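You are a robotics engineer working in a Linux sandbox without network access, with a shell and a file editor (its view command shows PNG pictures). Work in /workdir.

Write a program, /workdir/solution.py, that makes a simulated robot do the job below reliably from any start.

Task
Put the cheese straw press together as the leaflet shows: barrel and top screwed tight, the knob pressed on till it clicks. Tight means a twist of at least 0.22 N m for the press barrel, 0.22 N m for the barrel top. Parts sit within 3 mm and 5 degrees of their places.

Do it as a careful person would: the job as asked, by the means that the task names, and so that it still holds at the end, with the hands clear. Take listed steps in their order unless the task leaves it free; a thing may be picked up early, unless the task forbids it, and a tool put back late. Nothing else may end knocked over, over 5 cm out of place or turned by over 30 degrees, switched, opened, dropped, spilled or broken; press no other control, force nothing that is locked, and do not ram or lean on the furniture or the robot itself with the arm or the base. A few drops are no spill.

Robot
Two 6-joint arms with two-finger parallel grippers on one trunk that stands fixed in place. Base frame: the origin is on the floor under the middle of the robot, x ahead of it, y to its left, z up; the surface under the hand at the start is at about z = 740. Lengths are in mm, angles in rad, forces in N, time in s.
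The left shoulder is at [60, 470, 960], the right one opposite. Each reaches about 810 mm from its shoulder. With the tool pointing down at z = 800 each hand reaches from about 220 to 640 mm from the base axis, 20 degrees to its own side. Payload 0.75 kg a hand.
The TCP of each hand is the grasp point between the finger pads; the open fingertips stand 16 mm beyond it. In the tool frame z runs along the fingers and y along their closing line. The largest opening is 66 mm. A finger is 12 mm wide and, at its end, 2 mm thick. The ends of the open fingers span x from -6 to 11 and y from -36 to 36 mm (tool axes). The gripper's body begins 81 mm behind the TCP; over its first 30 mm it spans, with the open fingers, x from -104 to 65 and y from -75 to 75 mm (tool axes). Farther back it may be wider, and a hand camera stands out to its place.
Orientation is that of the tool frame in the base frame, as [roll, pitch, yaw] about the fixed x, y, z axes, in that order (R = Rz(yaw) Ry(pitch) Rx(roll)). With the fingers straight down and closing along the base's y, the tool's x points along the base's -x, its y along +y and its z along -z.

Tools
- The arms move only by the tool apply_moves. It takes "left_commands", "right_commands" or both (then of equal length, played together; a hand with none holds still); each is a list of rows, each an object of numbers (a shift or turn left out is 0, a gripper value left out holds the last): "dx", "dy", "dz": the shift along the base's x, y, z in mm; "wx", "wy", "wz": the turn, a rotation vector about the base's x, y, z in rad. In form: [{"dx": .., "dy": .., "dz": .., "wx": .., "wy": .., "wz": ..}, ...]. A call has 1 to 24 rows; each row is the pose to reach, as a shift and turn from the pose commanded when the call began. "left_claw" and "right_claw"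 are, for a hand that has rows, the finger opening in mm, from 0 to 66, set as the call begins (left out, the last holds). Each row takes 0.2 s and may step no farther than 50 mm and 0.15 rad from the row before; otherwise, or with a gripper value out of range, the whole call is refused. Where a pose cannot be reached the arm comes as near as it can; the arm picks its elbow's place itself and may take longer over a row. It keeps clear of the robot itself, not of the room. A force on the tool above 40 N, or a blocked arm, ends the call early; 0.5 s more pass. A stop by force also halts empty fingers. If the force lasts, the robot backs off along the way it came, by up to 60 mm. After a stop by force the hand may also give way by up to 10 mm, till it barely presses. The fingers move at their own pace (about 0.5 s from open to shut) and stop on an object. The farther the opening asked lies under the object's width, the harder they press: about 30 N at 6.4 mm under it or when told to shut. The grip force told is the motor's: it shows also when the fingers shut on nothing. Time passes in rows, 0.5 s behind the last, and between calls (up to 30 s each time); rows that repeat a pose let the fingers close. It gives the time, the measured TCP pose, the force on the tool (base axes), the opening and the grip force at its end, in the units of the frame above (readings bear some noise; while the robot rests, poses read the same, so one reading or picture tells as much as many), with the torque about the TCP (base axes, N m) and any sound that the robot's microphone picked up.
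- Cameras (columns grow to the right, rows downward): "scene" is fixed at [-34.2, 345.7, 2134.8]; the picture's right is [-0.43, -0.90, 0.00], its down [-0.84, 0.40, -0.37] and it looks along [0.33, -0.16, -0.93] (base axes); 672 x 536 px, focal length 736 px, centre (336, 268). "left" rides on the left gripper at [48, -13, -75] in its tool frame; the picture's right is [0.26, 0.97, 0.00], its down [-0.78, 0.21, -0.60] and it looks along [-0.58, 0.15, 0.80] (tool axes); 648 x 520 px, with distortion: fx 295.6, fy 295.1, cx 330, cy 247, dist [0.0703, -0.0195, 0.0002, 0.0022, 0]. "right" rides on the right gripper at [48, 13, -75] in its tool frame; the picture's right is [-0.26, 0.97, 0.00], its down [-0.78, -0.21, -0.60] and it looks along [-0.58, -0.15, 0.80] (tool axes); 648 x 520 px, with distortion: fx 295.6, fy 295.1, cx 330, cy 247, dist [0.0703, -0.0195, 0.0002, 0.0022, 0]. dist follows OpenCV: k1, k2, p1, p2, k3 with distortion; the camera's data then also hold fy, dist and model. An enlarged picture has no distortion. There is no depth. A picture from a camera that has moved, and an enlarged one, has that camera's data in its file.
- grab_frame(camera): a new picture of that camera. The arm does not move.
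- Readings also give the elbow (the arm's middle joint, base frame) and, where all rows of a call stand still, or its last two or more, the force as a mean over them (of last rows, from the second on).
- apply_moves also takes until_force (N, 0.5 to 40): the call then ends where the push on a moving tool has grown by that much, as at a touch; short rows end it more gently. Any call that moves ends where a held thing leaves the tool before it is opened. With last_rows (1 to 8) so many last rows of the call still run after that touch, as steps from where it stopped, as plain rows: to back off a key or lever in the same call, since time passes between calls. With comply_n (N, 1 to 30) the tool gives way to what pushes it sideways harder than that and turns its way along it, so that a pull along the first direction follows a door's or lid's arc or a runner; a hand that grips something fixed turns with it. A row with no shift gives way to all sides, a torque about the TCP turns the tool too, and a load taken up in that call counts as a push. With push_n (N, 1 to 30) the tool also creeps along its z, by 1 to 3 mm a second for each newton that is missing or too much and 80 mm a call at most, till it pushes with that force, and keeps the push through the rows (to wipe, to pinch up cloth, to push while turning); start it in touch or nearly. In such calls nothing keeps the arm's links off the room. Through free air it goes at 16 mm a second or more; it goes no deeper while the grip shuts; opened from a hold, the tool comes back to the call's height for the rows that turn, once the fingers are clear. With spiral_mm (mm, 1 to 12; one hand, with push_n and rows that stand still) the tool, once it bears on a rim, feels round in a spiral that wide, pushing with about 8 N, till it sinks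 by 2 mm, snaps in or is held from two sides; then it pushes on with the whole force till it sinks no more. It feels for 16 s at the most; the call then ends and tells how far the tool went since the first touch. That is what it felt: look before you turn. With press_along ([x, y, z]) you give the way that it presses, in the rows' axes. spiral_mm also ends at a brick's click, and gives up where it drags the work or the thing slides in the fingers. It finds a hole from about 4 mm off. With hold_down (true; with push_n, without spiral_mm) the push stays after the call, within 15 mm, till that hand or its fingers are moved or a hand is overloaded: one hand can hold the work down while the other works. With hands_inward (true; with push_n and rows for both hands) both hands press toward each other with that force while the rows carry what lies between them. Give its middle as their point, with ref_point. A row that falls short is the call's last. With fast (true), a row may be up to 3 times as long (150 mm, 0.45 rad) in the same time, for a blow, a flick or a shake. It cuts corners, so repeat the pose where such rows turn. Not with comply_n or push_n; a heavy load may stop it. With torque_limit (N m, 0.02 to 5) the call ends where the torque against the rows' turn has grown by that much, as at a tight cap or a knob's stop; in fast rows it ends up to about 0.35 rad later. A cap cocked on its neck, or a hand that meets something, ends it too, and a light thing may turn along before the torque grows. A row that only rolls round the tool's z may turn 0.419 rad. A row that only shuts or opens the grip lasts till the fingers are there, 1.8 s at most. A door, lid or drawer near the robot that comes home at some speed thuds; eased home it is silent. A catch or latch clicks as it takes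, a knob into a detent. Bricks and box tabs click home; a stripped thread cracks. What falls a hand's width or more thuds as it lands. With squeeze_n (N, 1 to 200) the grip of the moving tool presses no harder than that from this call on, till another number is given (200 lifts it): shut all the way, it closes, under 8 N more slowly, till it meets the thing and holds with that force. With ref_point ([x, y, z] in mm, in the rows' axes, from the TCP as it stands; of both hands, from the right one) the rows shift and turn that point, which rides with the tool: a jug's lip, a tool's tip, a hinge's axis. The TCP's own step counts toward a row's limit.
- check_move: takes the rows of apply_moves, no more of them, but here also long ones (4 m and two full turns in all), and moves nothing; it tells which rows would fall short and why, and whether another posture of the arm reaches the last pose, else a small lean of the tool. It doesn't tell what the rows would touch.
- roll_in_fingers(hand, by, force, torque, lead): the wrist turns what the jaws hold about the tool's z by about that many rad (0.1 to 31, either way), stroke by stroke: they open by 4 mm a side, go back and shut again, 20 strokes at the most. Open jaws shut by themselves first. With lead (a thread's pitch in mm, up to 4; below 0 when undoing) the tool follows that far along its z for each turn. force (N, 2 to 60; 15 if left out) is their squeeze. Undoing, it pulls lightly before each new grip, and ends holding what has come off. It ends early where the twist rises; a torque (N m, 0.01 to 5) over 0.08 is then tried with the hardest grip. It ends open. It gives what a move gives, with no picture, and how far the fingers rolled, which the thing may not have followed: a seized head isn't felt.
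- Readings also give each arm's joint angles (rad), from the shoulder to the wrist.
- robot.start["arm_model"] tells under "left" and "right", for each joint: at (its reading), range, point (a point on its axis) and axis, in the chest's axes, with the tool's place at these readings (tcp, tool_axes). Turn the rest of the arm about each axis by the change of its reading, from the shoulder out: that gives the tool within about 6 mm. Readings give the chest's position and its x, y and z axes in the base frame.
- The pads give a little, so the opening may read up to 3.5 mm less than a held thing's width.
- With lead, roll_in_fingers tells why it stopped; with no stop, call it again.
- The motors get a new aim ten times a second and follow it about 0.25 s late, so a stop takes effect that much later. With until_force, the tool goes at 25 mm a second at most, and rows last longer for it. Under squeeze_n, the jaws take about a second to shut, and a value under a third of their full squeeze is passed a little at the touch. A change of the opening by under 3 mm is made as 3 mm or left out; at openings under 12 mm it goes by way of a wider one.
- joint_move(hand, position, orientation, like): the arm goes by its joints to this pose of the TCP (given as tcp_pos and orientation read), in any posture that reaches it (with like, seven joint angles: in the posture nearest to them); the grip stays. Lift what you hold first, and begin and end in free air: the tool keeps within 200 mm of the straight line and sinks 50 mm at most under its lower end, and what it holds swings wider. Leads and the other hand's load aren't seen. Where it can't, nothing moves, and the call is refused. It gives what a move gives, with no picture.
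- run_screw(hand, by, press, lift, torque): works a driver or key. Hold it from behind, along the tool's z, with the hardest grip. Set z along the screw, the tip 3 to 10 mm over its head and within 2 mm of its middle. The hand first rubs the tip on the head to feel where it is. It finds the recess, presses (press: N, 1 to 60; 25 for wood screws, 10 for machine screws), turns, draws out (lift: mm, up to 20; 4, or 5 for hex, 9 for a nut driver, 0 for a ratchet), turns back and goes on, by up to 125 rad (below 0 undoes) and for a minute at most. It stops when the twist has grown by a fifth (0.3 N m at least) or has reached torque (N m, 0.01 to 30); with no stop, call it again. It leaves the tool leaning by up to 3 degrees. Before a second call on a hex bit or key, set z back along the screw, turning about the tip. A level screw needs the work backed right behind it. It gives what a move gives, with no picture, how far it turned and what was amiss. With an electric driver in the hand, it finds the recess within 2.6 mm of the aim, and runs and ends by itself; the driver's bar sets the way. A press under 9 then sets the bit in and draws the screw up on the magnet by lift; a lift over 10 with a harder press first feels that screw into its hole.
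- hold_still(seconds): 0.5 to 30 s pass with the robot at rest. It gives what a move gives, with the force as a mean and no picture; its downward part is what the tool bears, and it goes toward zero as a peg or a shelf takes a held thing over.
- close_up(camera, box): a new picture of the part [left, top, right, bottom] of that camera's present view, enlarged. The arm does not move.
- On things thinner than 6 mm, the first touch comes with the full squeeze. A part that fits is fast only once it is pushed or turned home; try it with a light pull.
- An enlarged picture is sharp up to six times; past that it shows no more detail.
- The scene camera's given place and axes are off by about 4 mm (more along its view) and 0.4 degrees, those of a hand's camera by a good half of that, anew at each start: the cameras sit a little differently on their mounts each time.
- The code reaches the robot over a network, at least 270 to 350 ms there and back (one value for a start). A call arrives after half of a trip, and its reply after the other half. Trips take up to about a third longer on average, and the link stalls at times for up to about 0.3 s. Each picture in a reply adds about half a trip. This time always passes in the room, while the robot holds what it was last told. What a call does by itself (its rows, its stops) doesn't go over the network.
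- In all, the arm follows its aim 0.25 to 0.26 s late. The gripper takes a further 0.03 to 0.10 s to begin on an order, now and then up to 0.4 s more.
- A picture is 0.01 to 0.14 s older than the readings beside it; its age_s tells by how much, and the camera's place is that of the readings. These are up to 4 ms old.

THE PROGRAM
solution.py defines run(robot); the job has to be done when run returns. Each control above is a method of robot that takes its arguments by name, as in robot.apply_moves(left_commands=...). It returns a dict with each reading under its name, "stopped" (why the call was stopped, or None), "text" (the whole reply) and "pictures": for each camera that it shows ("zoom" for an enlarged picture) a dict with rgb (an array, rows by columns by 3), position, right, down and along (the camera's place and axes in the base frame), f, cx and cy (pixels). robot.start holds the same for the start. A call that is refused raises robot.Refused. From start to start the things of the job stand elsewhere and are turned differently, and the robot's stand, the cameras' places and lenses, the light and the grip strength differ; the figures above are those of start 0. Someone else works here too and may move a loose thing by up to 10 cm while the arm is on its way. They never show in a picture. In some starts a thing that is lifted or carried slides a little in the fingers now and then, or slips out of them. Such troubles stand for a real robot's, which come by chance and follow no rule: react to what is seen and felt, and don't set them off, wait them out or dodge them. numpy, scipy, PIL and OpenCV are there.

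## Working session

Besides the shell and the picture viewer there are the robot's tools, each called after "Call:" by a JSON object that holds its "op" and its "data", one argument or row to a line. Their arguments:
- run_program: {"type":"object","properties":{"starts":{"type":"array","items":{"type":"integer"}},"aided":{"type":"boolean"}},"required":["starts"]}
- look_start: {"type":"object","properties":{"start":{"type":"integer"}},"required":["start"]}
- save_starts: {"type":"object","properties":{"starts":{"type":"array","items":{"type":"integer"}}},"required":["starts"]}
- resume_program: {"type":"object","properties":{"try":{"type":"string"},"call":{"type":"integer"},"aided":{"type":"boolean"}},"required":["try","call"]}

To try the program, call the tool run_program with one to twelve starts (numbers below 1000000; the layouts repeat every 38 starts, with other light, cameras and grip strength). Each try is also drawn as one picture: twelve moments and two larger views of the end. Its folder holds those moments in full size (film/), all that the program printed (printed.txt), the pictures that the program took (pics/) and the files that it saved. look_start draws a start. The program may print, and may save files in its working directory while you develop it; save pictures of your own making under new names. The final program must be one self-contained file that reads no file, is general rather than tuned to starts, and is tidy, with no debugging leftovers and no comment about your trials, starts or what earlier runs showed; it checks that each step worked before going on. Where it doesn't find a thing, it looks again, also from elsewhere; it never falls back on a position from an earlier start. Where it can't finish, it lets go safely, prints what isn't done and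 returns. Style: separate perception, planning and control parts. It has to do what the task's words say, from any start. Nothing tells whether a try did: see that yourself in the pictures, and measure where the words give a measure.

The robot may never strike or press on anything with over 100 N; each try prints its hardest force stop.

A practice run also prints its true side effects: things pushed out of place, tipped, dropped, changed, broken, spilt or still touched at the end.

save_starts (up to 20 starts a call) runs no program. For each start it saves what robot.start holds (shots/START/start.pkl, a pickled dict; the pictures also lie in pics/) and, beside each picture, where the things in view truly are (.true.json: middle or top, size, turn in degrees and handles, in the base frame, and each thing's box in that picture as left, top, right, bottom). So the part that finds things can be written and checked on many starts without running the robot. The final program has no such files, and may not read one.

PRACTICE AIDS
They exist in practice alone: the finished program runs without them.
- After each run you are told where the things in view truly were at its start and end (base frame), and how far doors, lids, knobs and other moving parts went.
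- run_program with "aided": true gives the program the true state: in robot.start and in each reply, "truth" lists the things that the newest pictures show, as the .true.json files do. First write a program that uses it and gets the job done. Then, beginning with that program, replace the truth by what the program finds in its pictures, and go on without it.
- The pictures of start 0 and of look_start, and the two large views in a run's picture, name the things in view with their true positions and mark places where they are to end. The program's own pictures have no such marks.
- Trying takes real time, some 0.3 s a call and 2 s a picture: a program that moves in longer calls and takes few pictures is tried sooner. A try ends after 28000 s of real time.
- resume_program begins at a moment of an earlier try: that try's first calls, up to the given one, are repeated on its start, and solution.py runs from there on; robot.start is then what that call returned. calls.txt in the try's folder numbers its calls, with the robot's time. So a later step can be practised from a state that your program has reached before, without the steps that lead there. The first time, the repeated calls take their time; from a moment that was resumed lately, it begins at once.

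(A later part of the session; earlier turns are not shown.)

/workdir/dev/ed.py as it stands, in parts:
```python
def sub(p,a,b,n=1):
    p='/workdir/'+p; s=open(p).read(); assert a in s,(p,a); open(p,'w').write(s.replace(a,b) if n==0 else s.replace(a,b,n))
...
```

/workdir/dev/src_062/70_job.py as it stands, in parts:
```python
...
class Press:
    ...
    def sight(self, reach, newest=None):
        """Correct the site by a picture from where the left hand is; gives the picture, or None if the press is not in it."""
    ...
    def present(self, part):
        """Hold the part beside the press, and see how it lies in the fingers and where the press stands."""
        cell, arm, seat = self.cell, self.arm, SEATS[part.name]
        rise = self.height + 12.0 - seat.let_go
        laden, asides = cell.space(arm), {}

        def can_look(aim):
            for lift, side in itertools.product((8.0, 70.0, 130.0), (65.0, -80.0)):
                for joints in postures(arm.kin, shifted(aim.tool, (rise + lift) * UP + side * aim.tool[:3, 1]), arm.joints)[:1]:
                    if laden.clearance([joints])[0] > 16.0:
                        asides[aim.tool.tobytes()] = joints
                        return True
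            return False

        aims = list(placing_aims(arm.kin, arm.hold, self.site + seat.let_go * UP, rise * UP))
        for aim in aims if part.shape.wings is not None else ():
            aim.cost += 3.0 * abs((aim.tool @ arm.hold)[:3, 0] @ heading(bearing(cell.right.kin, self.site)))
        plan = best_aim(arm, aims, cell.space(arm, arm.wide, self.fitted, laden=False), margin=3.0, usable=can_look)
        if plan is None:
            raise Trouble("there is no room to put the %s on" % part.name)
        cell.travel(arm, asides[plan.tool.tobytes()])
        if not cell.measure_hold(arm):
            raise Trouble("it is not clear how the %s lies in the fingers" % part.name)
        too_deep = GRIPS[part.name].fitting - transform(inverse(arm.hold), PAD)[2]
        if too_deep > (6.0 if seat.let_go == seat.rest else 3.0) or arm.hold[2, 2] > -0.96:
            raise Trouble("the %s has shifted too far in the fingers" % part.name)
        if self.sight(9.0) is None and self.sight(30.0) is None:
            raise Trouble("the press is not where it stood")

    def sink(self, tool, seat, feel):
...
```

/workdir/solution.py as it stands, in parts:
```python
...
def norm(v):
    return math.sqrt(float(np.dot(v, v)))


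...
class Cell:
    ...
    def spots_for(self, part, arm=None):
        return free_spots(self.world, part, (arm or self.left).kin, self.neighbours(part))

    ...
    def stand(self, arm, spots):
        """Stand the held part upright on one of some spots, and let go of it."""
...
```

View /tmp/s.png

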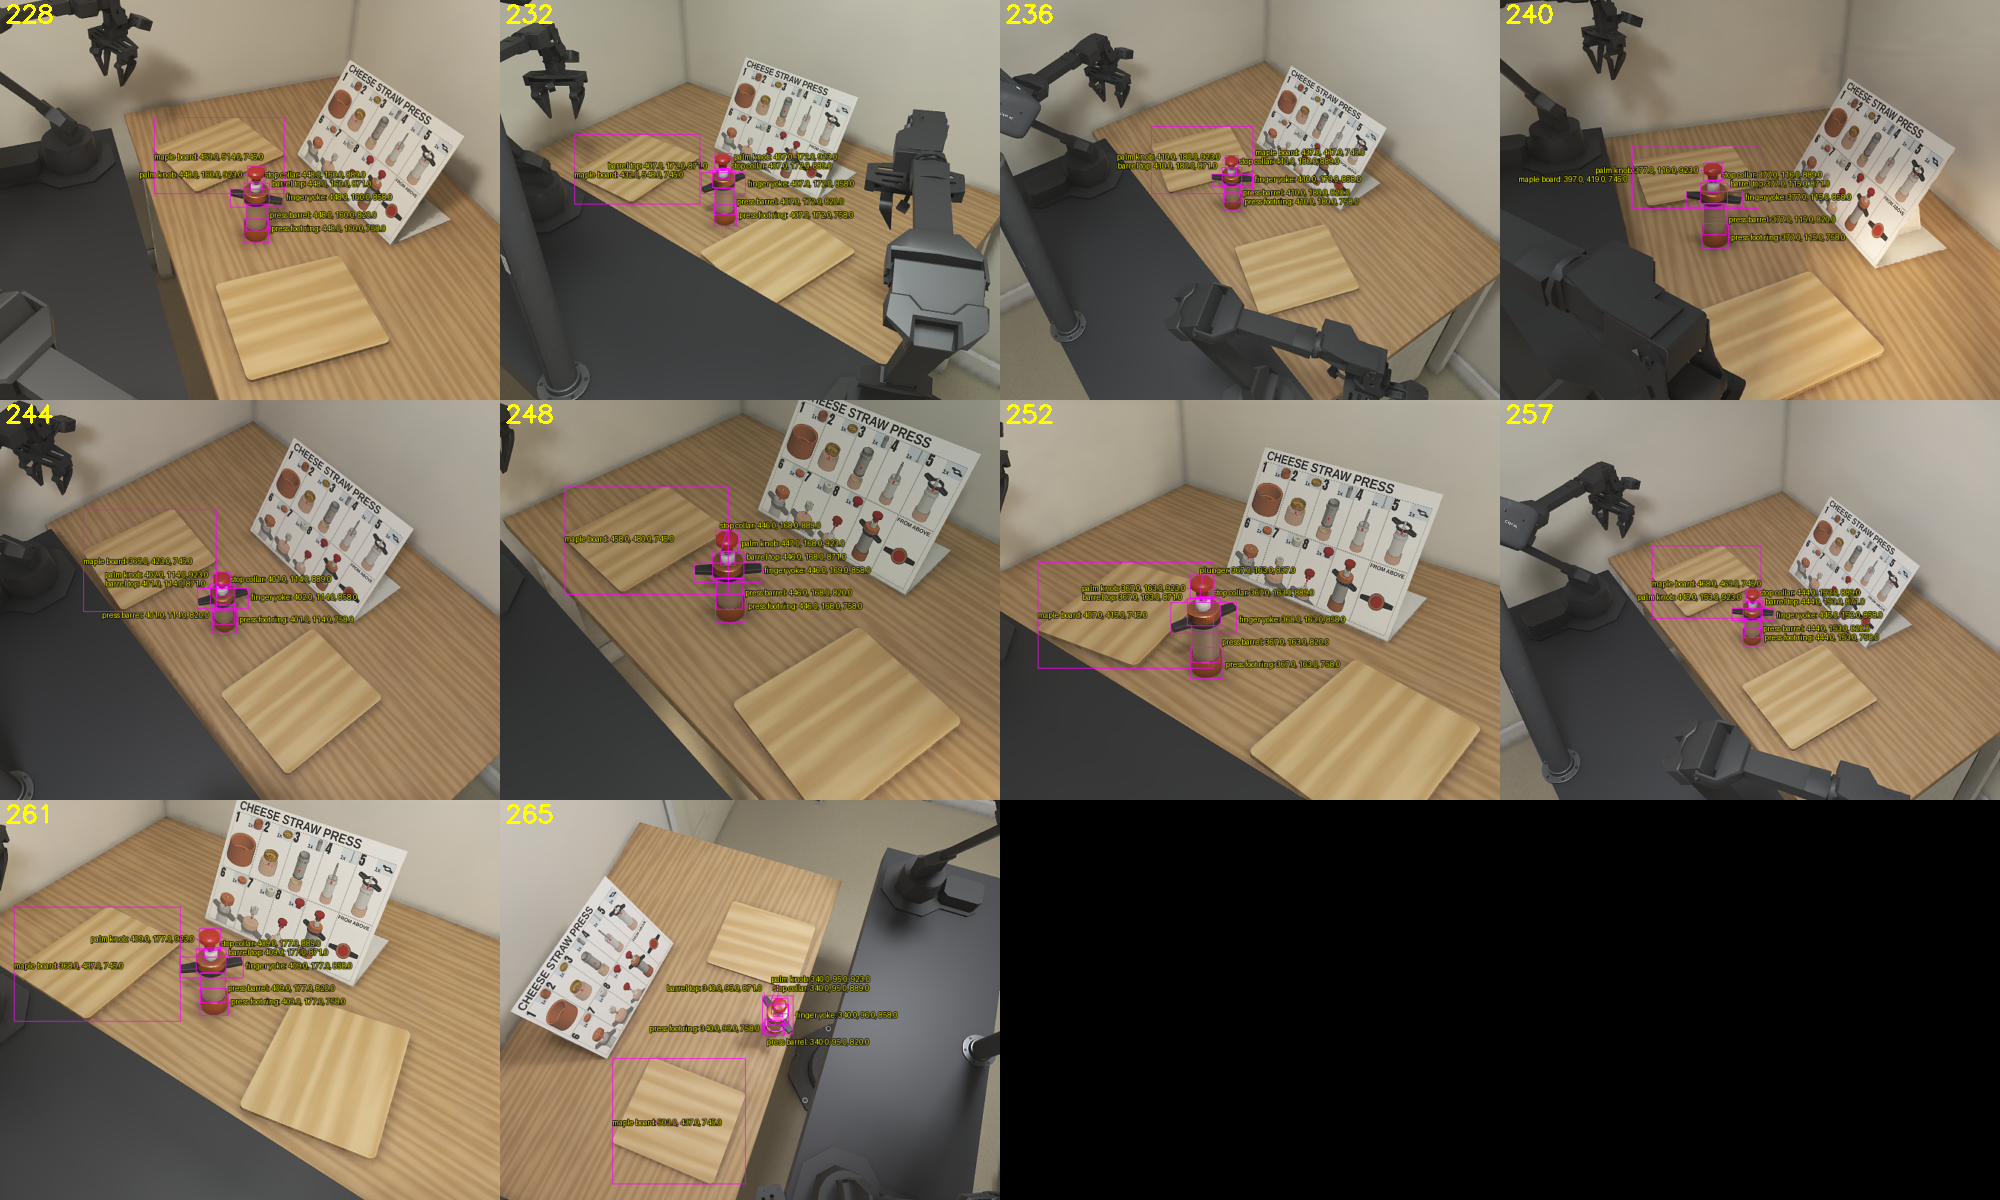

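View /tmp/t.png

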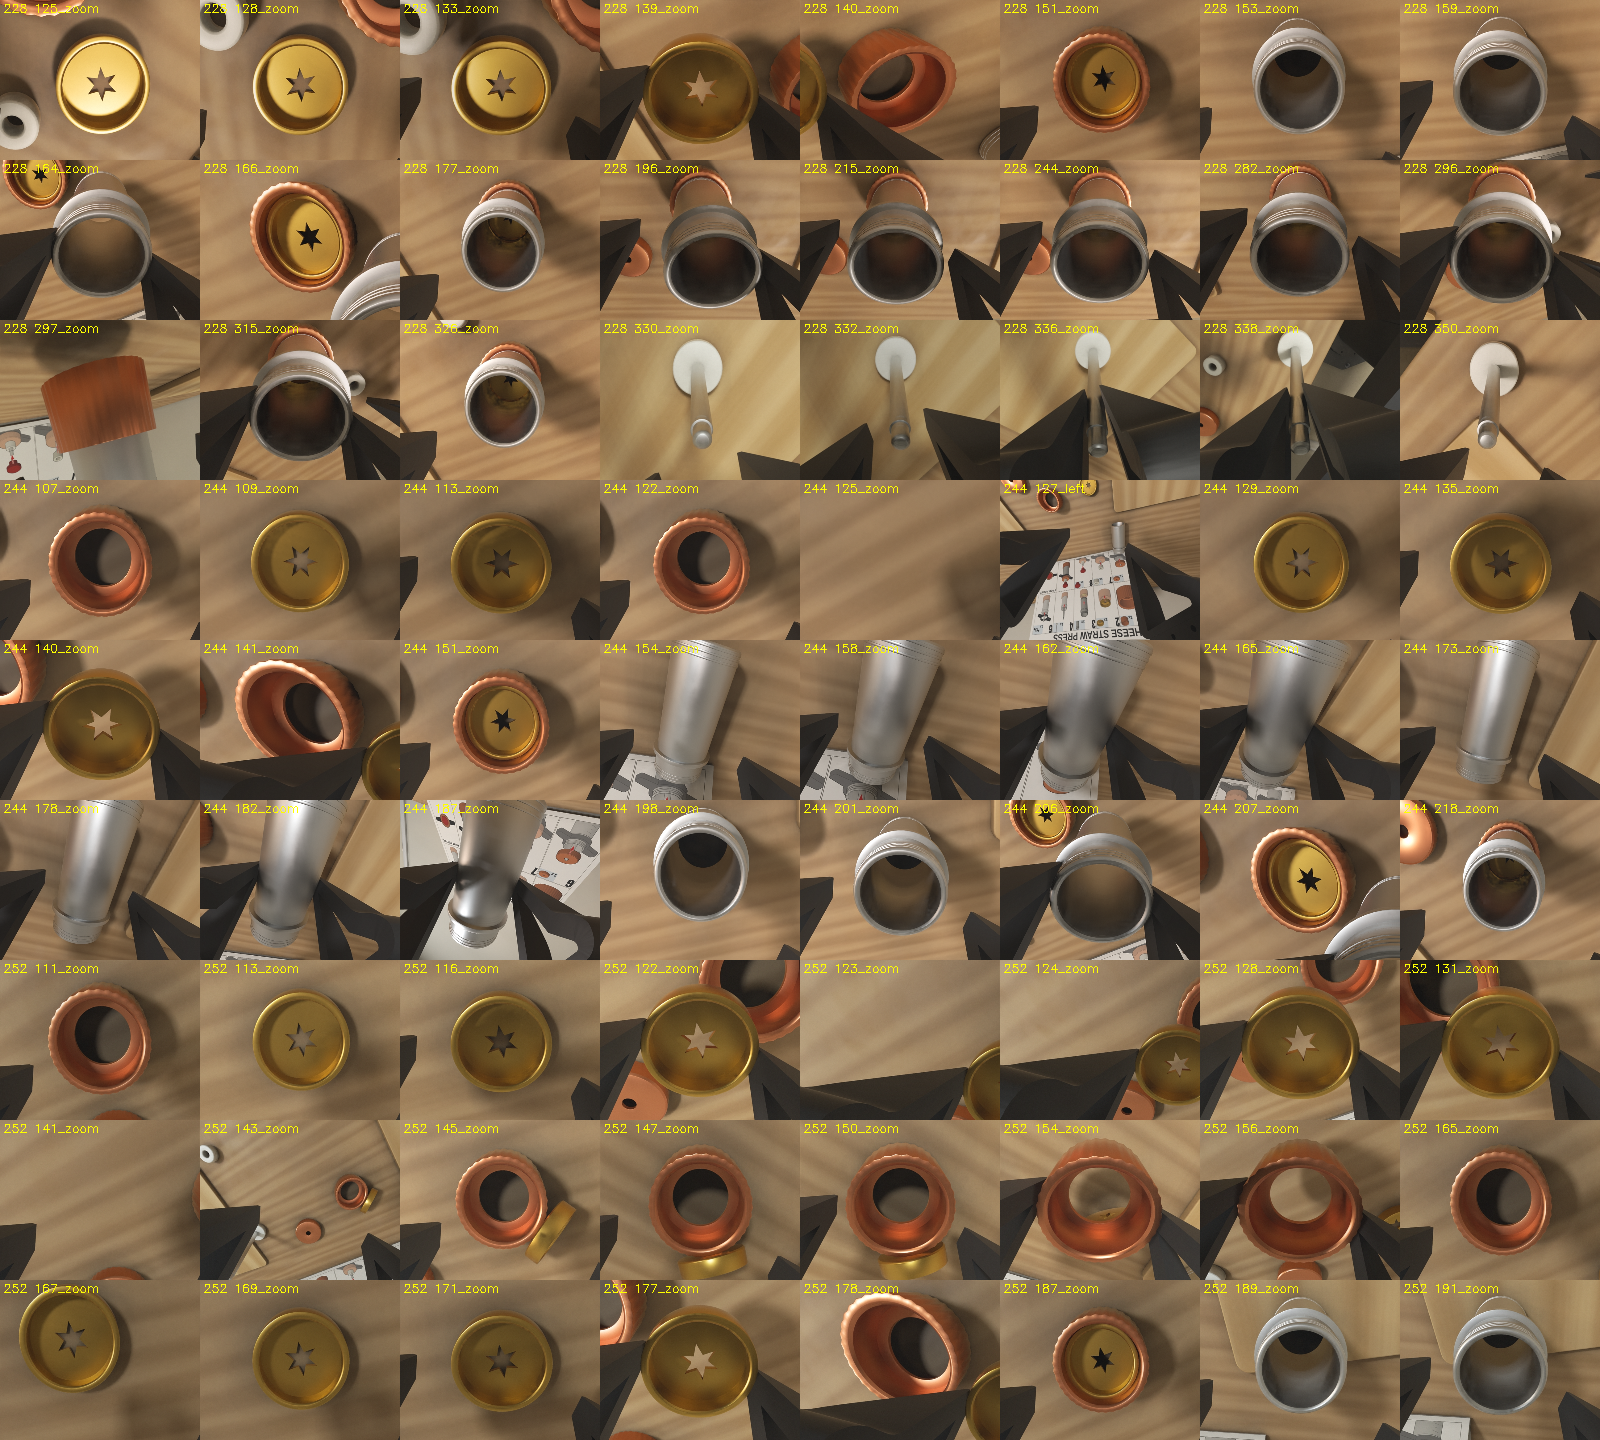

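```bash
cd /workdir; python - <<'E'
import sys; sys.path.insert(0,'dev')
from ed import sub
sub('src/70_job.py','''        if self.sight(9.0) is None and self.sight(30.0) is None:
''','''        if self.sight(9.0) is None and self.sight(30.0) is None:
            cell.stand(arm, [(cost, spot) for cost, spot in cell.spots_for(part) if norm(spot - self.site) > 180.0])
''')
sub('src/70_job.py','''        """Hold the part beside the press, and see how it lies in the fingers and where the press stands."""
''','''        """Hold the part beside the press, and see how it lies in the fingers and where the press stands.

        If the press has been moved, the part is stood well away from wherever it may be now.
        """
''')
E
python dev/build.py; python dev/unused.py solution.py; diff dev/built_062.py solution.py; cp solution.py dev/built_063.py; python -c "import solution"
```

```text
/workdir/solution.py 3039 lines
long []
2716c2716,2719
<         """Hold the part beside the press, and see how it lies in the fingers and where the press stands."""
---
>         """Hold the part beside the press, and see how it lies in the fingers and where the press stands.
> 
>         If the press has been moved, the part is stood well away from wherever it may be now.
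>         """
2741a2745
>             cell.stand(arm, [(cost, spot) for cost, spot in cell.spots_for(part) if norm(spot - self.site) > 180.0])
```

Call:
{"op": "run_program", "data": {
  "starts": [252,305,309,313,317,322,326,330,334,338,341]
}}

```text
start 252: the program ran to its end; ended at 1167 s after 535 calls; force stops 0; side effects: none; picture: runs/063_start252/film.png
truly, at the start (base frame, mm): press foot ring middle [430.0, 123.0, 758.0], turned -94.0 degrees; star die middle [342.0, 152.0, 746.0], turned -39.0 degrees; plunger middle [457.0, -16.0, 822.0], turned 114.0 degrees; finger yoke middle [432.0, 544.0, 755.0], turned -154.0 degrees; stop collar middle [297.0, 12.0, 749.0], turned -101.0 degrees; press barrel middle [534.0, 375.0, 805.0], turned 47.0 degrees; barrel top middle [513.0, 89.0, 748.0], turned -176.0 degrees; palm knob middle [480.0, -226.0, 765.0], turned -72.0 degrees; maple board middle [407.0, 415.0, 745.0], turned -80.0 degrees; maple board middle [385.0, -161.0, 745.0], turned -96.0 degrees; leaflet middle [738.0, 130.0, 873.0], turned -91.0 degrees
truly, at the end (base frame, mm): press foot ring middle [412.0, 126.0, 758.0], turned -164.0 degrees; star die middle [412.0, 126.0, 759.0], turned -120.0 degrees; plunger middle [411.0, 126.0, 837.0], turned 120.0 degrees; finger yoke middle [412.0, 127.0, 858.0], turned 155.0 degrees; stop collar middle [412.0, 126.0, 889.0], turned -82.0 degrees; press barrel middle [412.0, 126.0, 820.0], turned -62.0 degrees; barrel top middle [412.0, 126.0, 871.0], turned 127.0 degrees; palm knob middle [411.0, 126.0, 923.0], turned 9.0 degrees; maple board middle [407.0, 415.0, 745.0], turned -80.0 degrees
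The ring is in place.
The die is in place.
The barrel is tight at 0.34 N m.
The barrel is in place.
The plunger is in place.
The yoke is in place.
The top is tight at 0.34 N m.
The top is in place.
The collar is in place.
The knob is in place.
The press is put together.

start 305: the program ran to its end; ended at 1382 s after 630 calls; force stops 0; side effects: none; picture: runs/063_start305/film.png
truly, at the start (base frame, mm): press foot ring middle [491.0, 119.0, 758.0], turned -80.0 degrees; star die middle [445.0, 43.0, 746.0], turned -83.0 degrees; plunger middle [619.0, -193.0, 822.0], turned -167.0 degrees; finger yoke middle [334.0, 137.0, 745.0], turned -160.0 degrees; stop collar middle [306.0, -229.0, 759.0], turned -71.0 degrees; press barrel middle [570.0, 495.0, 805.0], turned 132.0 degrees; barrel top middle [370.0, -117.0, 758.0], turned 59.0 degrees; palm knob middle [586.0, 48.0, 755.0], turned 43.0 degrees; maple board middle [441.0, -162.0, 745.0], turned -85.0 degrees; maple board middle [470.0, 467.0, 745.0], turned -85.0 degrees; leaflet middle [804.0, 164.0, 873.0], turned -88.0 degrees
truly, at the end (base frame, mm): press foot ring middle [349.0, 62.0, 758.0], turned -159.0 degrees; star die middle [349.0, 62.0, 759.0], turned 176.0 degrees; plunger middle [349.0, 62.0, 837.0], turned -154.0 degrees; finger yoke middle [349.0, 62.0, 858.0], turned 149.0 degrees; stop collar middle [349.0, 62.0, 889.0], turned 127.0 degrees; press barrel middle [349.0, 62.0, 820.0], turned 4.0 degrees; barrel top middle [349.0, 62.0, 871.0], turned 114.0 degrees; palm knob middle [349.0, 62.0, 923.0], turned -92.0 degrees; maple board middle [470.0, 467.0, 745.0], turned -85.0 degrees
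The ring is in place.
The die is in place.
The barrel is tight at 0.39 N m.
The barrel is in place.
The plunger is in place.
The yoke is in place.
The top is tight at 0.33 N m.
The top is in place.
The collar is in place.
The knob is in place.
The press is put together.

start 309: the program ran to its end; ended at 1247 s after 568 calls; force stops 0; side effects: none; picture: runs/063_start309/film.png
truly, at the start (base frame, mm): press foot ring middle [390.0, 113.0, 758.0], turned -111.0 degrees; star die middle [514.0, 196.0, 746.0], turned 17.0 degrees; plunger middle [346.0, -58.0, 832.0], turned -40.0 degrees; finger yoke middle [464.0, 507.0, 755.0], turned -135.0 degrees; stop collar middle [497.0, -130.0, 759.0], turned 141.0 degrees; press barrel middle [363.0, 323.0, 805.0], turned -86.0 degrees; barrel top middle [291.0, 104.0, 748.0], turned -63.0 degrees; palm knob middle [441.0, 62.0, 755.0], turned -91.0 degrees; maple board middle [388.0, -138.0, 745.0], turned -97.0 degrees; maple board middle [387.0, 444.0, 745.0], turned -85.0 degrees; leaflet middle [708.0, 160.0, 873.0], turned -84.0 degrees
truly, at the end (base frame, mm): press foot ring middle [370.0, 116.0, 758.0], turned 169.0 degrees; star die middle [370.0, 116.0, 759.0], turned -79.0 degrees; plunger middle [370.0, 116.0, 837.0], turned -29.0 degrees; finger yoke middle [370.0, 116.0, 858.0], turned 152.0 degrees; stop collar middle [370.0, 116.0, 889.0], turned -24.0 degrees; press barrel middle [370.0, 116.0, 820.0], turned 167.0 degrees; barrel top middle [370.0, 116.0, 871.0], turned -45.0 degrees; palm knob middle [370.0, 116.0, 923.0], turned -128.0 degrees; maple board middle [387.0, 444.0, 745.0], turned -85.0 degrees
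The ring is in place.
The die is in place.
The barrel is tight at 0.34 N m.
The barrel is in place.
The plunger is in place.
The yoke is in place.
The top is tight at 0.38 N m.
The top is in place.
The collar is in place.
The knob is in place.
The press is put together.

start 313: the program ran to its end; ended at 1342 s after 613 calls; force stops 0; side effects: none; picture: runs/063_start313/film.png
truly, at the start (base frame, mm): press foot ring middle [476.0, 105.0, 758.0], turned -84.0 degrees; star die middle [589.0, 375.0, 756.0], turned -62.0 degrees; plunger middle [558.0, 92.0, 822.0], turned -70.0 degrees; finger yoke middle [435.0, 609.0, 753.0], turned 144.0 degrees; stop collar middle [394.0, 61.0, 749.0], turned 72.0 degrees; press barrel middle [331.0, 253.0, 795.0], turned 42.0 degrees; barrel top middle [316.0, -240.0, 758.0], turned 149.0 degrees; palm knob middle [491.0, -265.0, 765.0], turned -30.0 degrees; maple board middle [452.0, -148.0, 745.0], turned -99.0 degrees; maple board middle [454.0, 474.0, 745.0], turned -84.0 degrees; leaflet middle [775.0, 113.0, 873.0], turned -92.0 degrees
truly, at the end (base frame, mm): press foot ring middle [383.0, 140.0, 758.0], turned -129.0 degrees; plunger middle [382.0, 140.0, 837.0], turned -79.0 degrees; finger yoke middle [382.0, 141.0, 858.0], turned 153.0 degrees; stop collar middle [383.0, 140.0, 889.0], turned 151.0 degrees; press barrel middle [383.0, 140.0, 820.0], turned -26.0 degrees; barrel top middle [383.0, 140.0, 871.0], turned -122.0 degrees; palm knob middle [382.0, 140.0, 923.0], turned 56.0 degrees; maple board middle [454.0, 474.0, 745.0], turned -84.0 degrees
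The ring is in place.
Trouble with the die: the die has shifted too far in the fingers.
The die is in place.
The barrel is tight at 0.43 N m.
The barrel is in place.
The plunger is in place.
The yoke is in place.
Trouble with the top: the left hand was stopped: stopped in row 5 (left hand): the held thing left the tool; the commanded pose is now the measured one.
The top is tight at 0.34 N m.
The top is in place.
The collar is in place.
The knob is in place.
The press is put together.

start 317: the program ran to its end; ended at 1215 s after 563 calls; force stops 0; side effects: none; picture: runs/063_start317/film.png
truly, at the start (base frame, mm): press foot ring middle [435.0, 250.0, 758.0], turned -93.0 degrees; star die middle [331.0, 196.0, 746.0], turned -75.0 degrees; plunger middle [391.0, -289.0, 753.0], turned 136.0 degrees; finger yoke middle [462.0, 660.0, 755.0], turned -177.0 degrees; stop collar middle [443.0, 83.0, 749.0], turned -126.0 degrees; press barrel middle [340.0, 338.0, 795.0], turned 149.0 degrees; barrel top middle [548.0, 267.0, 748.0], turned 43.0 degrees; palm knob middle [417.0, 144.0, 755.0], turned -34.0 degrees; maple board middle [439.0, -57.0, 745.0], turned -93.0 degrees
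truly, at the end (base frame, mm): press foot ring middle [425.0, 176.0, 758.0], turned -155.0 degrees; star die middle [425.0, 176.0, 759.0], turned -122.0 degrees; finger yoke middle [425.0, 176.0, 858.0], turned 141.0 degrees; stop collar middle [425.0, 176.0, 889.0], turned -60.0 degrees; press barrel middle [425.0, 176.0, 820.0], turned 74.0 degrees; barrel top middle [425.0, 176.0, 871.0], turned 22.0 degrees; palm knob middle [426.0, 176.0, 923.0], turned -31.0 degrees; maple board middle [410.0, 579.0, 745.0], turned -78.0 degrees
The ring is in place.
The die is in place.
The barrel is tight at 0.45 N m.
The barrel is in place.
The plunger is in place.
The yoke is in place.
The top is tight at 0.36 N m.
The top is in place.
The collar is in place.
The knob is in place.
The press is put together.

start 322: the program ran to its end; ended at 1185 s after 556 calls; force stops 0; side effects: none; picture: runs/063_start322/film.png
truly, at the start (base frame, mm): press foot ring middle [441.0, 119.0, 758.0], turned -62.0 degrees; star die middle [464.0, 335.0, 756.0], turned 0.0 degrees; plunger middle [607.0, -55.0, 832.0], turned -32.0 degrees; finger yoke middle [411.0, 488.0, 755.0], turned 13.0 degrees; stop collar middle [569.0, 78.0, 749.0], turned -10.0 degrees; press barrel middle [598.0, 227.0, 795.0], turned -42.0 degrees; barrel top middle [349.0, 72.0, 748.0], turned -19.0 degrees; palm knob middle [518.0, -238.0, 765.0], turned -122.0 degrees; maple board middle [421.0, 428.0, 745.0], turned -90.0 degrees; maple board middle [451.0, -138.0, 745.0], turned -96.0 degrees; leaflet middle [770.0, 162.0, 873.0], turned -84.0 degrees
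truly, at the end (base frame, mm): press foot ring middle [429.0, 128.0, 758.0], turned -131.0 degrees; star die middle [429.0, 129.0, 759.0], turned -92.0 degrees; plunger middle [430.0, 128.0, 837.0], turned 12.0 degrees; finger yoke middle [430.0, 128.0, 858.0], turned -41.0 degrees; stop collar middle [430.0, 128.0, 889.0], turned 30.0 degrees; press barrel middle [429.0, 128.0, 820.0], turned -134.0 degrees; barrel top middle [429.0, 128.0, 871.0], turned 7.0 degrees; palm knob middle [430.0, 128.0, 923.0], turned -64.0 degrees; maple board middle [421.0, 428.0, 745.0], turned -90.0 degrees
The ring is in place.
The die is in place.
The barrel is tight at 0.39 N m.
The barrel is in place.
The plunger is in place.
The yoke is in place.
The top is tight at 0.39 N m.
The top is in place.
The collar is in place.
The knob is in place.
The press is put together.

start 326: the program ran to its end; ended at 1351 s after 620 calls; force stops 0; side effects: none; picture: runs/063_start326/film.png
truly, at the start (base frame, mm): press foot ring middle [447.0, 68.0, 758.0], turned -74.0 degrees; star die middle [599.0, 287.0, 754.0], turned 163.0 degrees; plunger middle [526.0, 78.0, 753.0], turned 177.0 degrees; finger yoke middle [573.0, 432.0, 755.0], turned -58.0 degrees; stop collar middle [553.0, 61.0, 749.0], turned 177.0 degrees; press barrel middle [430.0, 210.0, 795.0], turned 73.0 degrees; barrel top middle [503.0, -258.0, 758.0], turned 28.0 degrees; palm knob middle [322.0, -207.0, 765.0], turned -104.0 degrees; maple board middle [421.0, -169.0, 745.0], turned -85.0 degrees; maple board middle [449.0, 397.0, 745.0], turned -93.0 degrees
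truly, at the end (base frame, mm): press foot ring middle [337.0, 78.0, 758.0], turned -104.0 degrees; plunger middle [337.0, 79.0, 837.0], turned -2.0 degrees; finger yoke middle [337.0, 79.0, 858.0], turned -22.0 degrees; stop collar middle [337.0, 79.0, 889.0], turned 162.0 degrees; press barrel middle [337.0, 78.0, 820.0], turned 26.0 degrees; barrel top middle [337.0, 78.0, 871.0], turned 24.0 degrees; palm knob middle [337.0, 79.0, 923.0], turned 149.0 degrees; maple board middle [449.0, 397.0, 745.0], turned -93.0 degrees
The ring is in place.
The die is in place.
The barrel is tight at 0.42 N m.
The barrel is in place.
The plunger is in place.
The yoke does not go in; trying again.
The yoke is in place.
The top is tight at 0.36 N m.
The top is in place.
The collar is in place.
The knob is in place.
The press is put together.

start 330: the program ran to its end; ended at 1202 s after 564 calls; force stops 0; side effects: none; picture: runs/063_start330/film.png
truly, at the start (base frame, mm): press foot ring middle [421.0, 217.0, 758.0], turned -65.0 degrees; star die middle [538.0, 325.0, 746.0], turned 47.0 degrees; plunger middle [507.0, 20.0, 832.0], turned -96.0 degrees; finger yoke middle [323.0, 461.0, 755.0], turned -70.0 degrees; stop collar middle [324.0, 126.0, 749.0], turned 72.0 degrees; press barrel middle [656.0, 582.0, 766.0], turned 95.0 degrees; barrel top middle [352.0, 307.0, 748.0], turned 77.0 degrees; palm knob middle [534.0, -80.0, 755.0], turned 104.0 degrees; maple board middle [369.0, -61.0, 745.0], turned -85.0 degrees; maple board middle [436.0, 569.0, 745.0], turned -88.0 degrees; leaflet middle [731.0, 221.0, 873.0], turned -84.0 degrees
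truly, at the end (base frame, mm): press foot ring middle [393.0, 183.0, 758.0], turned -157.0 degrees; star die middle [392.0, 184.0, 759.0], turned -66.0 degrees; plunger middle [393.0, 184.0, 837.0], turned -97.0 degrees; finger yoke middle [393.0, 183.0, 858.0], turned -24.0 degrees; stop collar middle [393.0, 183.0, 889.0], turned 129.0 degrees; press barrel middle [393.0, 183.0, 820.0], turned 39.0 degrees; barrel top middle [393.0, 183.0, 871.0], turned -78.0 degrees; palm knob middle [393.0, 184.0, 923.0], turned 175.0 degrees; maple board middle [436.0, 569.0, 745.0], turned -88.0 degrees
The ring is in place.
The die is in place.
The barrel is tight at 0.37 N m.
The barrel is in place.
The plunger is in place.
The yoke is in place.
The top is tight at 0.36 N m.
The top is in place.
The collar is in place.
The knob is in place.
The press is put together.

start 334: the program ran to its end; ended at 805 s after 383 calls; force stops 0; side effects: none; picture: runs/063_start334/film.png
truly, at the start (base frame, mm): press foot ring middle [409.0, 9.0, 758.0], turned -68.0 degrees; star die middle [548.0, 240.0, 756.0], turned 155.0 degrees; plunger middle [345.0, -79.0, 822.0], turned 153.0 degrees; finger yoke middle [322.0, 284.0, 755.0], turned -18.0 degrees; stop collar middle [389.0, -135.0, 749.0], turned 12.0 degrees; press barrel middle [455.0, 264.0, 805.0], turned -35.0 degrees; barrel top middle [567.0, -180.0, 748.0], turned -58.0 degrees; palm knob middle [254.0, -185.0, 765.0], turned -91.0 degrees; maple board middle [374.0, -308.0, 745.0], turned -97.0 degrees; maple board middle [405.0, 258.0, 745.0], turned -86.0 degrees
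truly, at the end (base frame, mm): press foot ring middle [323.0, 186.0, 773.0], turned -127.0 degrees; star die middle [323.0, 186.0, 774.0], turned 38.0 degrees; plunger middle [345.0, -79.0, 822.0], turned 153.0 degrees; finger yoke middle [374.0, 213.0, 755.0], turned -18.0 degrees; stop collar middle [389.0, -135.0, 749.0], turned 12.0 degrees; press barrel middle [312.0, 182.0, 834.0], turned -126.0 degrees; barrel top middle [567.0, -180.0, 748.0], turned -58.0 degrees; palm knob middle [254.0, -185.0, 765.0], turned -91.0 degrees; maple board middle [374.0, -308.0, 745.0], turned -97.0 degrees; maple board middle [404.0, 260.0, 745.0], turned -87.0 degrees
The ring is in place.
The die is in place.
The barrel is tight at 0.47 N m.
Trouble with the barrel: the press is not to be seen where it stood.
Trouble with the barrel: the press is not to be seen where it stood.
Trouble with the barrel: the press is not to be seen where it stood.
Trouble with the barrel: the press is not to be seen where it stood.
Trouble with the barrel: the press is not to be seen where it stood.
Trouble with the barrel: the press is not to be seen where it stood.
Trouble with the barrel: the press is not to be seen where it stood.
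Stopping: 7 tries with the barrel have failed.  Not done: barrel, plunger, yoke, top, collar, knob.

start 338: the program ran to its end; ended at 1204 s after 559 calls; force stops 0; side effects: none; picture: runs/063_start338/film.png
truly, at the start (base frame, mm): press foot ring middle [464.0, 170.0, 758.0], turned -99.0 degrees; star die middle [621.0, 427.0, 753.0], turned -41.0 degrees; plunger middle [409.0, -403.0, 753.0], turned -174.0 degrees; finger yoke middle [433.0, 544.0, 755.0], turned -33.0 degrees; stop collar middle [427.0, 58.0, 749.0], turned 9.0 degrees; press barrel middle [523.0, 264.0, 795.0], turned -119.0 degrees; barrel top middle [554.0, 16.0, 748.0], turned 125.0 degrees; palm knob middle [348.0, -35.0, 765.0], turned -122.0 degrees; maple board middle [445.0, -155.0, 745.0], turned -90.0 degrees; maple board middle [461.0, 439.0, 745.0], turned -89.0 degrees
truly, at the end (base frame, mm): press foot ring middle [417.0, 161.0, 758.0], turned -159.0 degrees; star die middle [417.0, 161.0, 759.0], turned 111.0 degrees; finger yoke middle [418.0, 161.0, 858.0], turned -40.0 degrees; stop collar middle [417.0, 161.0, 889.0], turned 46.0 degrees; press barrel middle [417.0, 161.0, 820.0], turned 160.0 degrees; barrel top middle [417.0, 161.0, 871.0], turned -168.0 degrees; palm knob middle [417.0, 161.0, 923.0], turned -103.0 degrees; maple board middle [461.0, 439.0, 745.0], turned -89.0 degrees
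The ring is in place.
The die is in place.
The barrel is tight at 0.36 N m.
The barrel is in place.
The plunger is in place.
The yoke is in place.
The top is tight at 0.35 N m.
The top is in place.
The collar is in place.
The knob is in place.
The press is put together.

start 341: the program ran to its end; ended at 1325 s after 607 calls; force stops 0; side effects: none; picture: runs/063_start341/film.png
truly, at the start (base frame, mm): press foot ring middle [534.0, 140.0, 758.0], turned -60.0 degrees; star die middle [514.0, 377.0, 756.0], turned -71.0 degrees; plunger middle [354.0, -194.0, 832.0], turned -128.0 degrees; finger yoke middle [386.0, 175.0, 745.0], turned -52.0 degrees; stop collar middle [590.0, -247.0, 759.0], turned -85.0 degrees; press barrel middle [615.0, 545.0, 805.0], turned -94.0 degrees; barrel top middle [431.0, 17.0, 748.0], turned 50.0 degrees; palm knob middle [586.0, -111.0, 765.0], turned 41.0 degrees; maple board middle [468.0, -156.0, 745.0], turned -90.0 degrees
truly, at the end (base frame, mm): press foot ring middle [331.0, 86.0, 758.0], turned -148.0 degrees; star die middle [331.0, 86.0, 759.0], turned 180.0 degrees; finger yoke middle [331.0, 87.0, 858.0], turned 143.0 degrees; stop collar middle [331.0, 86.0, 889.0], turned -18.0 degrees; press barrel middle [331.0, 86.0, 820.0], turned 128.0 degrees; barrel top middle [331.0, 86.0, 871.0], turned -36.0 degrees; palm knob middle [331.0, 86.0, 923.0], turned -74.0 degrees; maple board middle [503.0, 437.0, 745.0], turned -91.0 degrees
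The ring is in place.
The die is in place.
The barrel is tight at 0.37 N m.
The barrel is in place.
The plunger is in place.
The yoke is in place.
The top is tight at 0.36 N m.
The top is in place.
The collar is in place.
The knob is in place.
The press is put together.
```

```bash
cd /workdir && cmp solution.py dev/built_063.py && ls runs/063_start334 runs/063_start334/pics | head -150 && cat runs/063_start334/printed.txt | tail -40
```

```text
runs/063_start334:
calls.txt
film
film.png
pics
printed.txt
solution.py

runs/063_start334/pics:
000_left.json
000_left.png
000_right.json
000_right.png
000_scene.json
000_scene.png
004_scene.json
004_scene.png
005_zoom.json
005_zoom.png
009_left.json
009_left.png
013_left.json
013_left.png
017_left.json
017_left.png
021_left.json
021_left.png
026_left.json
026_left.png
030_left.json
030_left.png
033_left.json
033_left.png
035_left.json
035_left.png
039_left.json
039_left.png
042_left.json
042_left.png
048_right.json
048_right.png
050_right.json
050_right.png
053_right.json
053_right.png
055_right.json
055_right.png
058_right.json
058_right.png
060_right.json
060_right.png
063_right.json
063_right.png
066_right.json
066_right.png
070_right.json
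070_right.png
072_right.json
072_right.png
075_zoom.json
075_zoom.png
076_zoom.json
076_zoom.png
077_zoom.json
077_zoom.png
078_zoom.json
078_zoom.png
079_zoom.json
079_zoom.png
080_zoom.json
080_zoom.png
081_zoom.json
081_zoom.png
082_zoom.json
082_zoom.png
084_right.json
084_right.png
087_right.json
087_right.png
089_right.json
089_right.png
093_left.json
093_left.png
095_left.json
095_left.png
097_left.json
097_left.png
100_left.json
100_left.png
103_zoom.json
103_zoom.png
108_zoom.json
108_zoom.png
113_zoom.json
113_zoom.png
115_zoom.json
115_zoom.png
124_zoom.json
124_zoom.png
127_zoom.json
127_zoom.png
129_zoom.json
129_zoom.png
135_zoom.json
135_zoom.png
136_zoom.json
136_zoom.png
147_zoom.json
147_zoom.png
149_zoom.json
149_zoom.png
151_zoom.json
151_zoom.png
157_zoom.json
157_zoom.png
158_zoom.json
158_zoom.png
167_zoom.json
167_zoom.png
182_zoom.json
182_zoom.png
199_zoom.json
199_zoom.png
236_zoom.json
236_zoom.png
280_zoom.json
280_zoom.png
292_zoom.json
292_zoom.png
293_zoom.json
293_zoom.png
310_zoom.json
310_zoom.png
321_zoom.json
321_zoom.png
323_zoom.json
323_zoom.png
325_zoom.json
325_zoom.png
327_zoom.json
327_zoom.png
329_zoom.json
329_zoom.png
331_zoom.json
331_zoom.png
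336_zoom.json
336_zoom.png
338_zoom.json
338_zoom.png
341_zoom.json
The ring is in place.
The die is in place.
The barrel is tight at 0.47 N m.
Trouble with the barrel: the press is not to be seen where it stood.
Trouble with the barrel: the press is not to be seen where it stood.
Trouble with the barrel: the press is not to be seen where it stood.
Trouble with the barrel: the press is not to be seen where it stood.
Trouble with the barrel: the press is not to be seen where it stood.
Trouble with the barrel: the press is not to be seen where it stood.
Trouble with the barrel: the press is not to be seen where it stood.
Stopping: 7 tries with the barrel have failed.  Not done: barrel, plunger, yoke, top, collar, knob.
```

View /workdir/runs/063_start334/film.png

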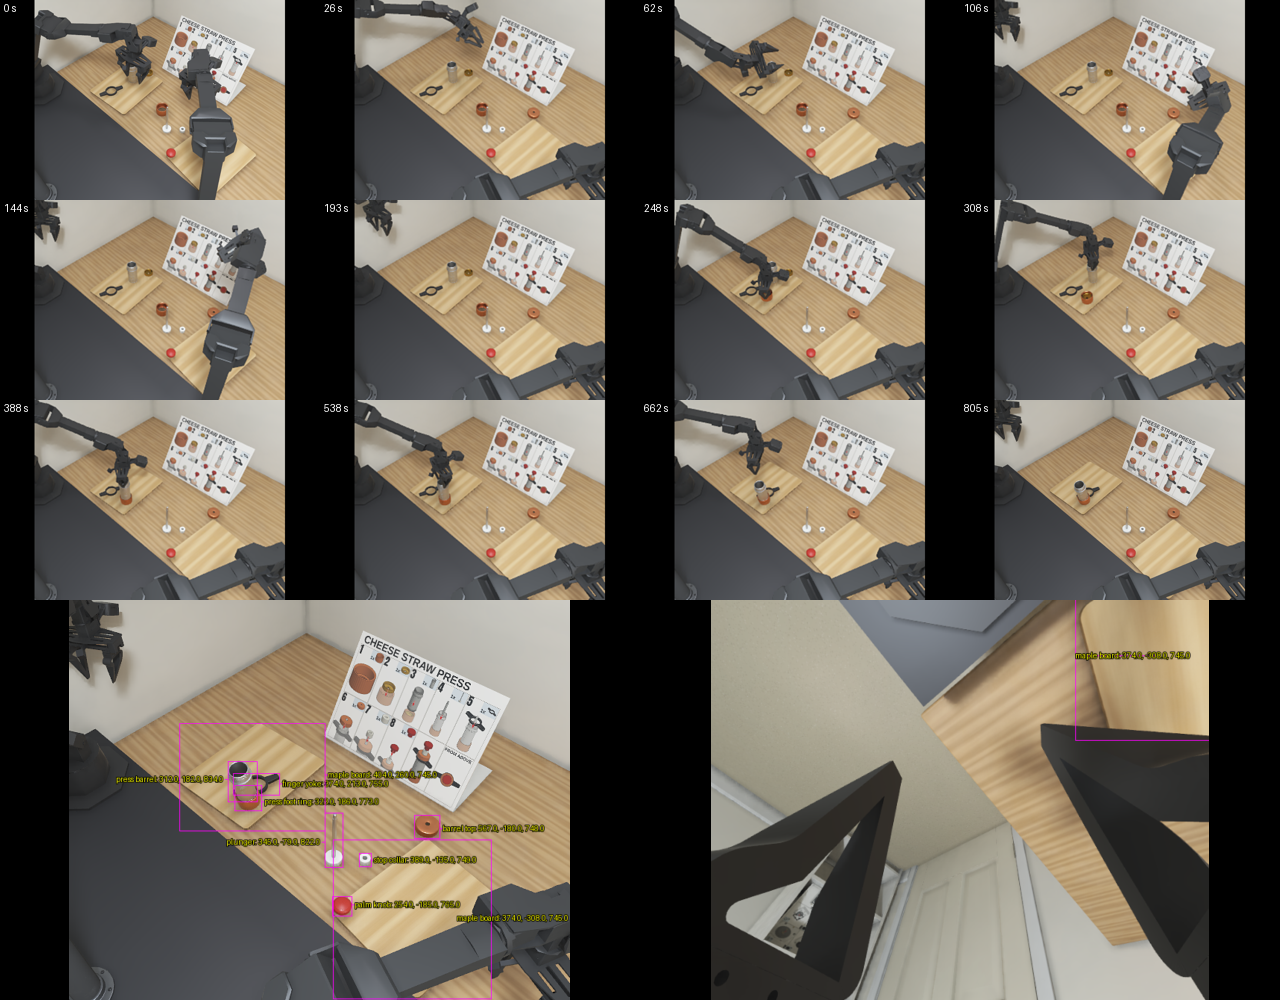

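```bash
cd /workdir && ls runs/063_start334/pics | grep png | tail -40 | tr '\n' ' '; echo; wc -l runs/063_start334/calls.txt; sed -n 225,345p runs/063_start334/calls.txt | cut -c1-220; ls runs/063_start334/film
```

```text
325_zoom.png 327_zoom.png 329_zoom.png 331_zoom.png 336_zoom.png 338_zoom.png 341_zoom.png 343_zoom.png 345_zoom.png 347_zoom.png 352_zoom.png 354_zoom.png 356_zoom.png 358_zoom.png 360_zoom.png 363_zoom.png 368_zoom.png 370_zoom.png 372_zoom.png 374_zoom.png 376_zoom.png 378_zoom.png 383_zoom.png 385_zoom.png 388_zoom.png 390_zoom.png 392_zoom.png 394_zoom.png 399_zoom.png 401_zoom.png 403_zoom.png 405_zoom.png 407_zoom.png 409_zoom.png 415_zoom.png 417_zoom.png 419_zoom.png 421_zoom.png 423_zoom.png 425_zoom.png 
383 runs/063_start334/calls.txt
225 526.4 s apply_moves
226 528.2 s apply_moves
227 530.2 s apply_moves
228 532.1 s apply_moves
229 534.0 s apply_moves
230 535.8 s apply_moves
231 537.7 s apply_moves
232 539.5 s apply_moves
233 541.5 s apply_moves
234 543.4 s apply_moves
235 545.3 s apply_moves
236 546.6 s hold_still
237 548.5 s apply_moves
238 549.8 s hold_still
239 551.2 s hold_still
240 552.6 s apply_moves
241 553.0 s close_up
242 558.9 s apply_moves
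243 560.5 s apply_moves
244 562.1 s apply_moves
245 564.4 s apply_moves
246 566.3 s apply_moves
247 568.6 s apply_moves
248 570.5 s apply_moves
249 574.8 s apply_moves
250 576.4 s joint_move
251 579.2 s apply_moves
252 579.6 s close_up
253 580.2 s close_up
254 582.4 s apply_moves
255 584.8 s apply_moves
256 587.3 s apply_moves
257 589.1 s apply_moves
258 591.1 s apply_moves
259 592.4 s hold_still
260 593.8 s hold_still
261 595.6 s apply_moves
262 596.9 s hold_still
263 598.3 s hold_still
264 600.1 s apply_moves
265 601.5 s hold_still
266 602.8 s hold_still
267 604.3 s apply_moves
268 606.4 s apply_moves
269 606.7 s close_up
270 608.6 s apply_moves
271 610.5 s apply_moves
272 611.9 s apply_moves
273 614.1 s apply_moves
274 616.8 s apply_moves
275 618.3 s joint_move
276 623.0 s apply_moves
277 628.7 s apply_moves
278 630.4 s apply_moves
279 630.8 s close_up
280 633.9 s apply_moves
281 634.2 s close_up
282 637.4 s apply_moves
283 637.8 s close_up
284 640.4 s apply_moves
285 640.8 s close_up
286 643.8 s apply_moves
287 644.2 s close_up
288 647.9 s apply_moves
289 648.2 s close_up
290 650.2 s hold_still
291 651.6 s apply_moves
292 653.1 s apply_moves
293 654.8 s apply_moves
294 655.2 s close_up
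295 658.3 s apply_moves
296 658.7 s close_up
297 661.9 s apply_moves
298 662.2 s close_up
299 664.9 s apply_moves
300 665.3 s close_up
301 668.4 s apply_moves
302 668.8 s close_up
303 672.4 s apply_moves
304 672.8 s close_up
305 674.8 s hold_still
306 676.3 s apply_moves
307 677.7 s apply_moves
308 679.4 s apply_moves
309 679.8 s close_up
310 682.8 s apply_moves
311 683.1 s close_up
312 686.2 s apply_moves
313 686.6 s close_up
314 689.4 s apply_moves
315 689.9 s close_up
316 692.9 s apply_moves
317 693.3 s close_up
318 697.0 s apply_moves
319 697.4 s close_up
320 699.3 s hold_still
321 700.8 s apply_moves
322 702.2 s apply_moves
323 704.0 s apply_moves
324 704.4 s close_up
325 707.4 s apply_moves
326 707.8 s close_up
327 711.0 s apply_moves
328 711.5 s close_up
329 714.1 s apply_moves
330 714.5 s close_up
331 717.6 s apply_moves
332 718.0 s close_up
333 721.6 s apply_moves
334 721.9 s close_up
335 723.9 s hold_still
336 725.4 s apply_moves
337 726.9 s apply_moves
338 728.6 s apply_moves
339 728.9 s close_up
340 732.0 s apply_moves
341 732.5 s close_up
342 735.7 s apply_moves
343 736.1 s close_up
344 738.7 s apply_moves
345 739.1 s close_up
00_0s.png
01_26s.png
02_62s.png
03_106s.png
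04_144s.png
05_193s.png
06_248s.png
07_308s.png
08_388s.png
09_538s.png
10_662s.png
11_805s.png
```

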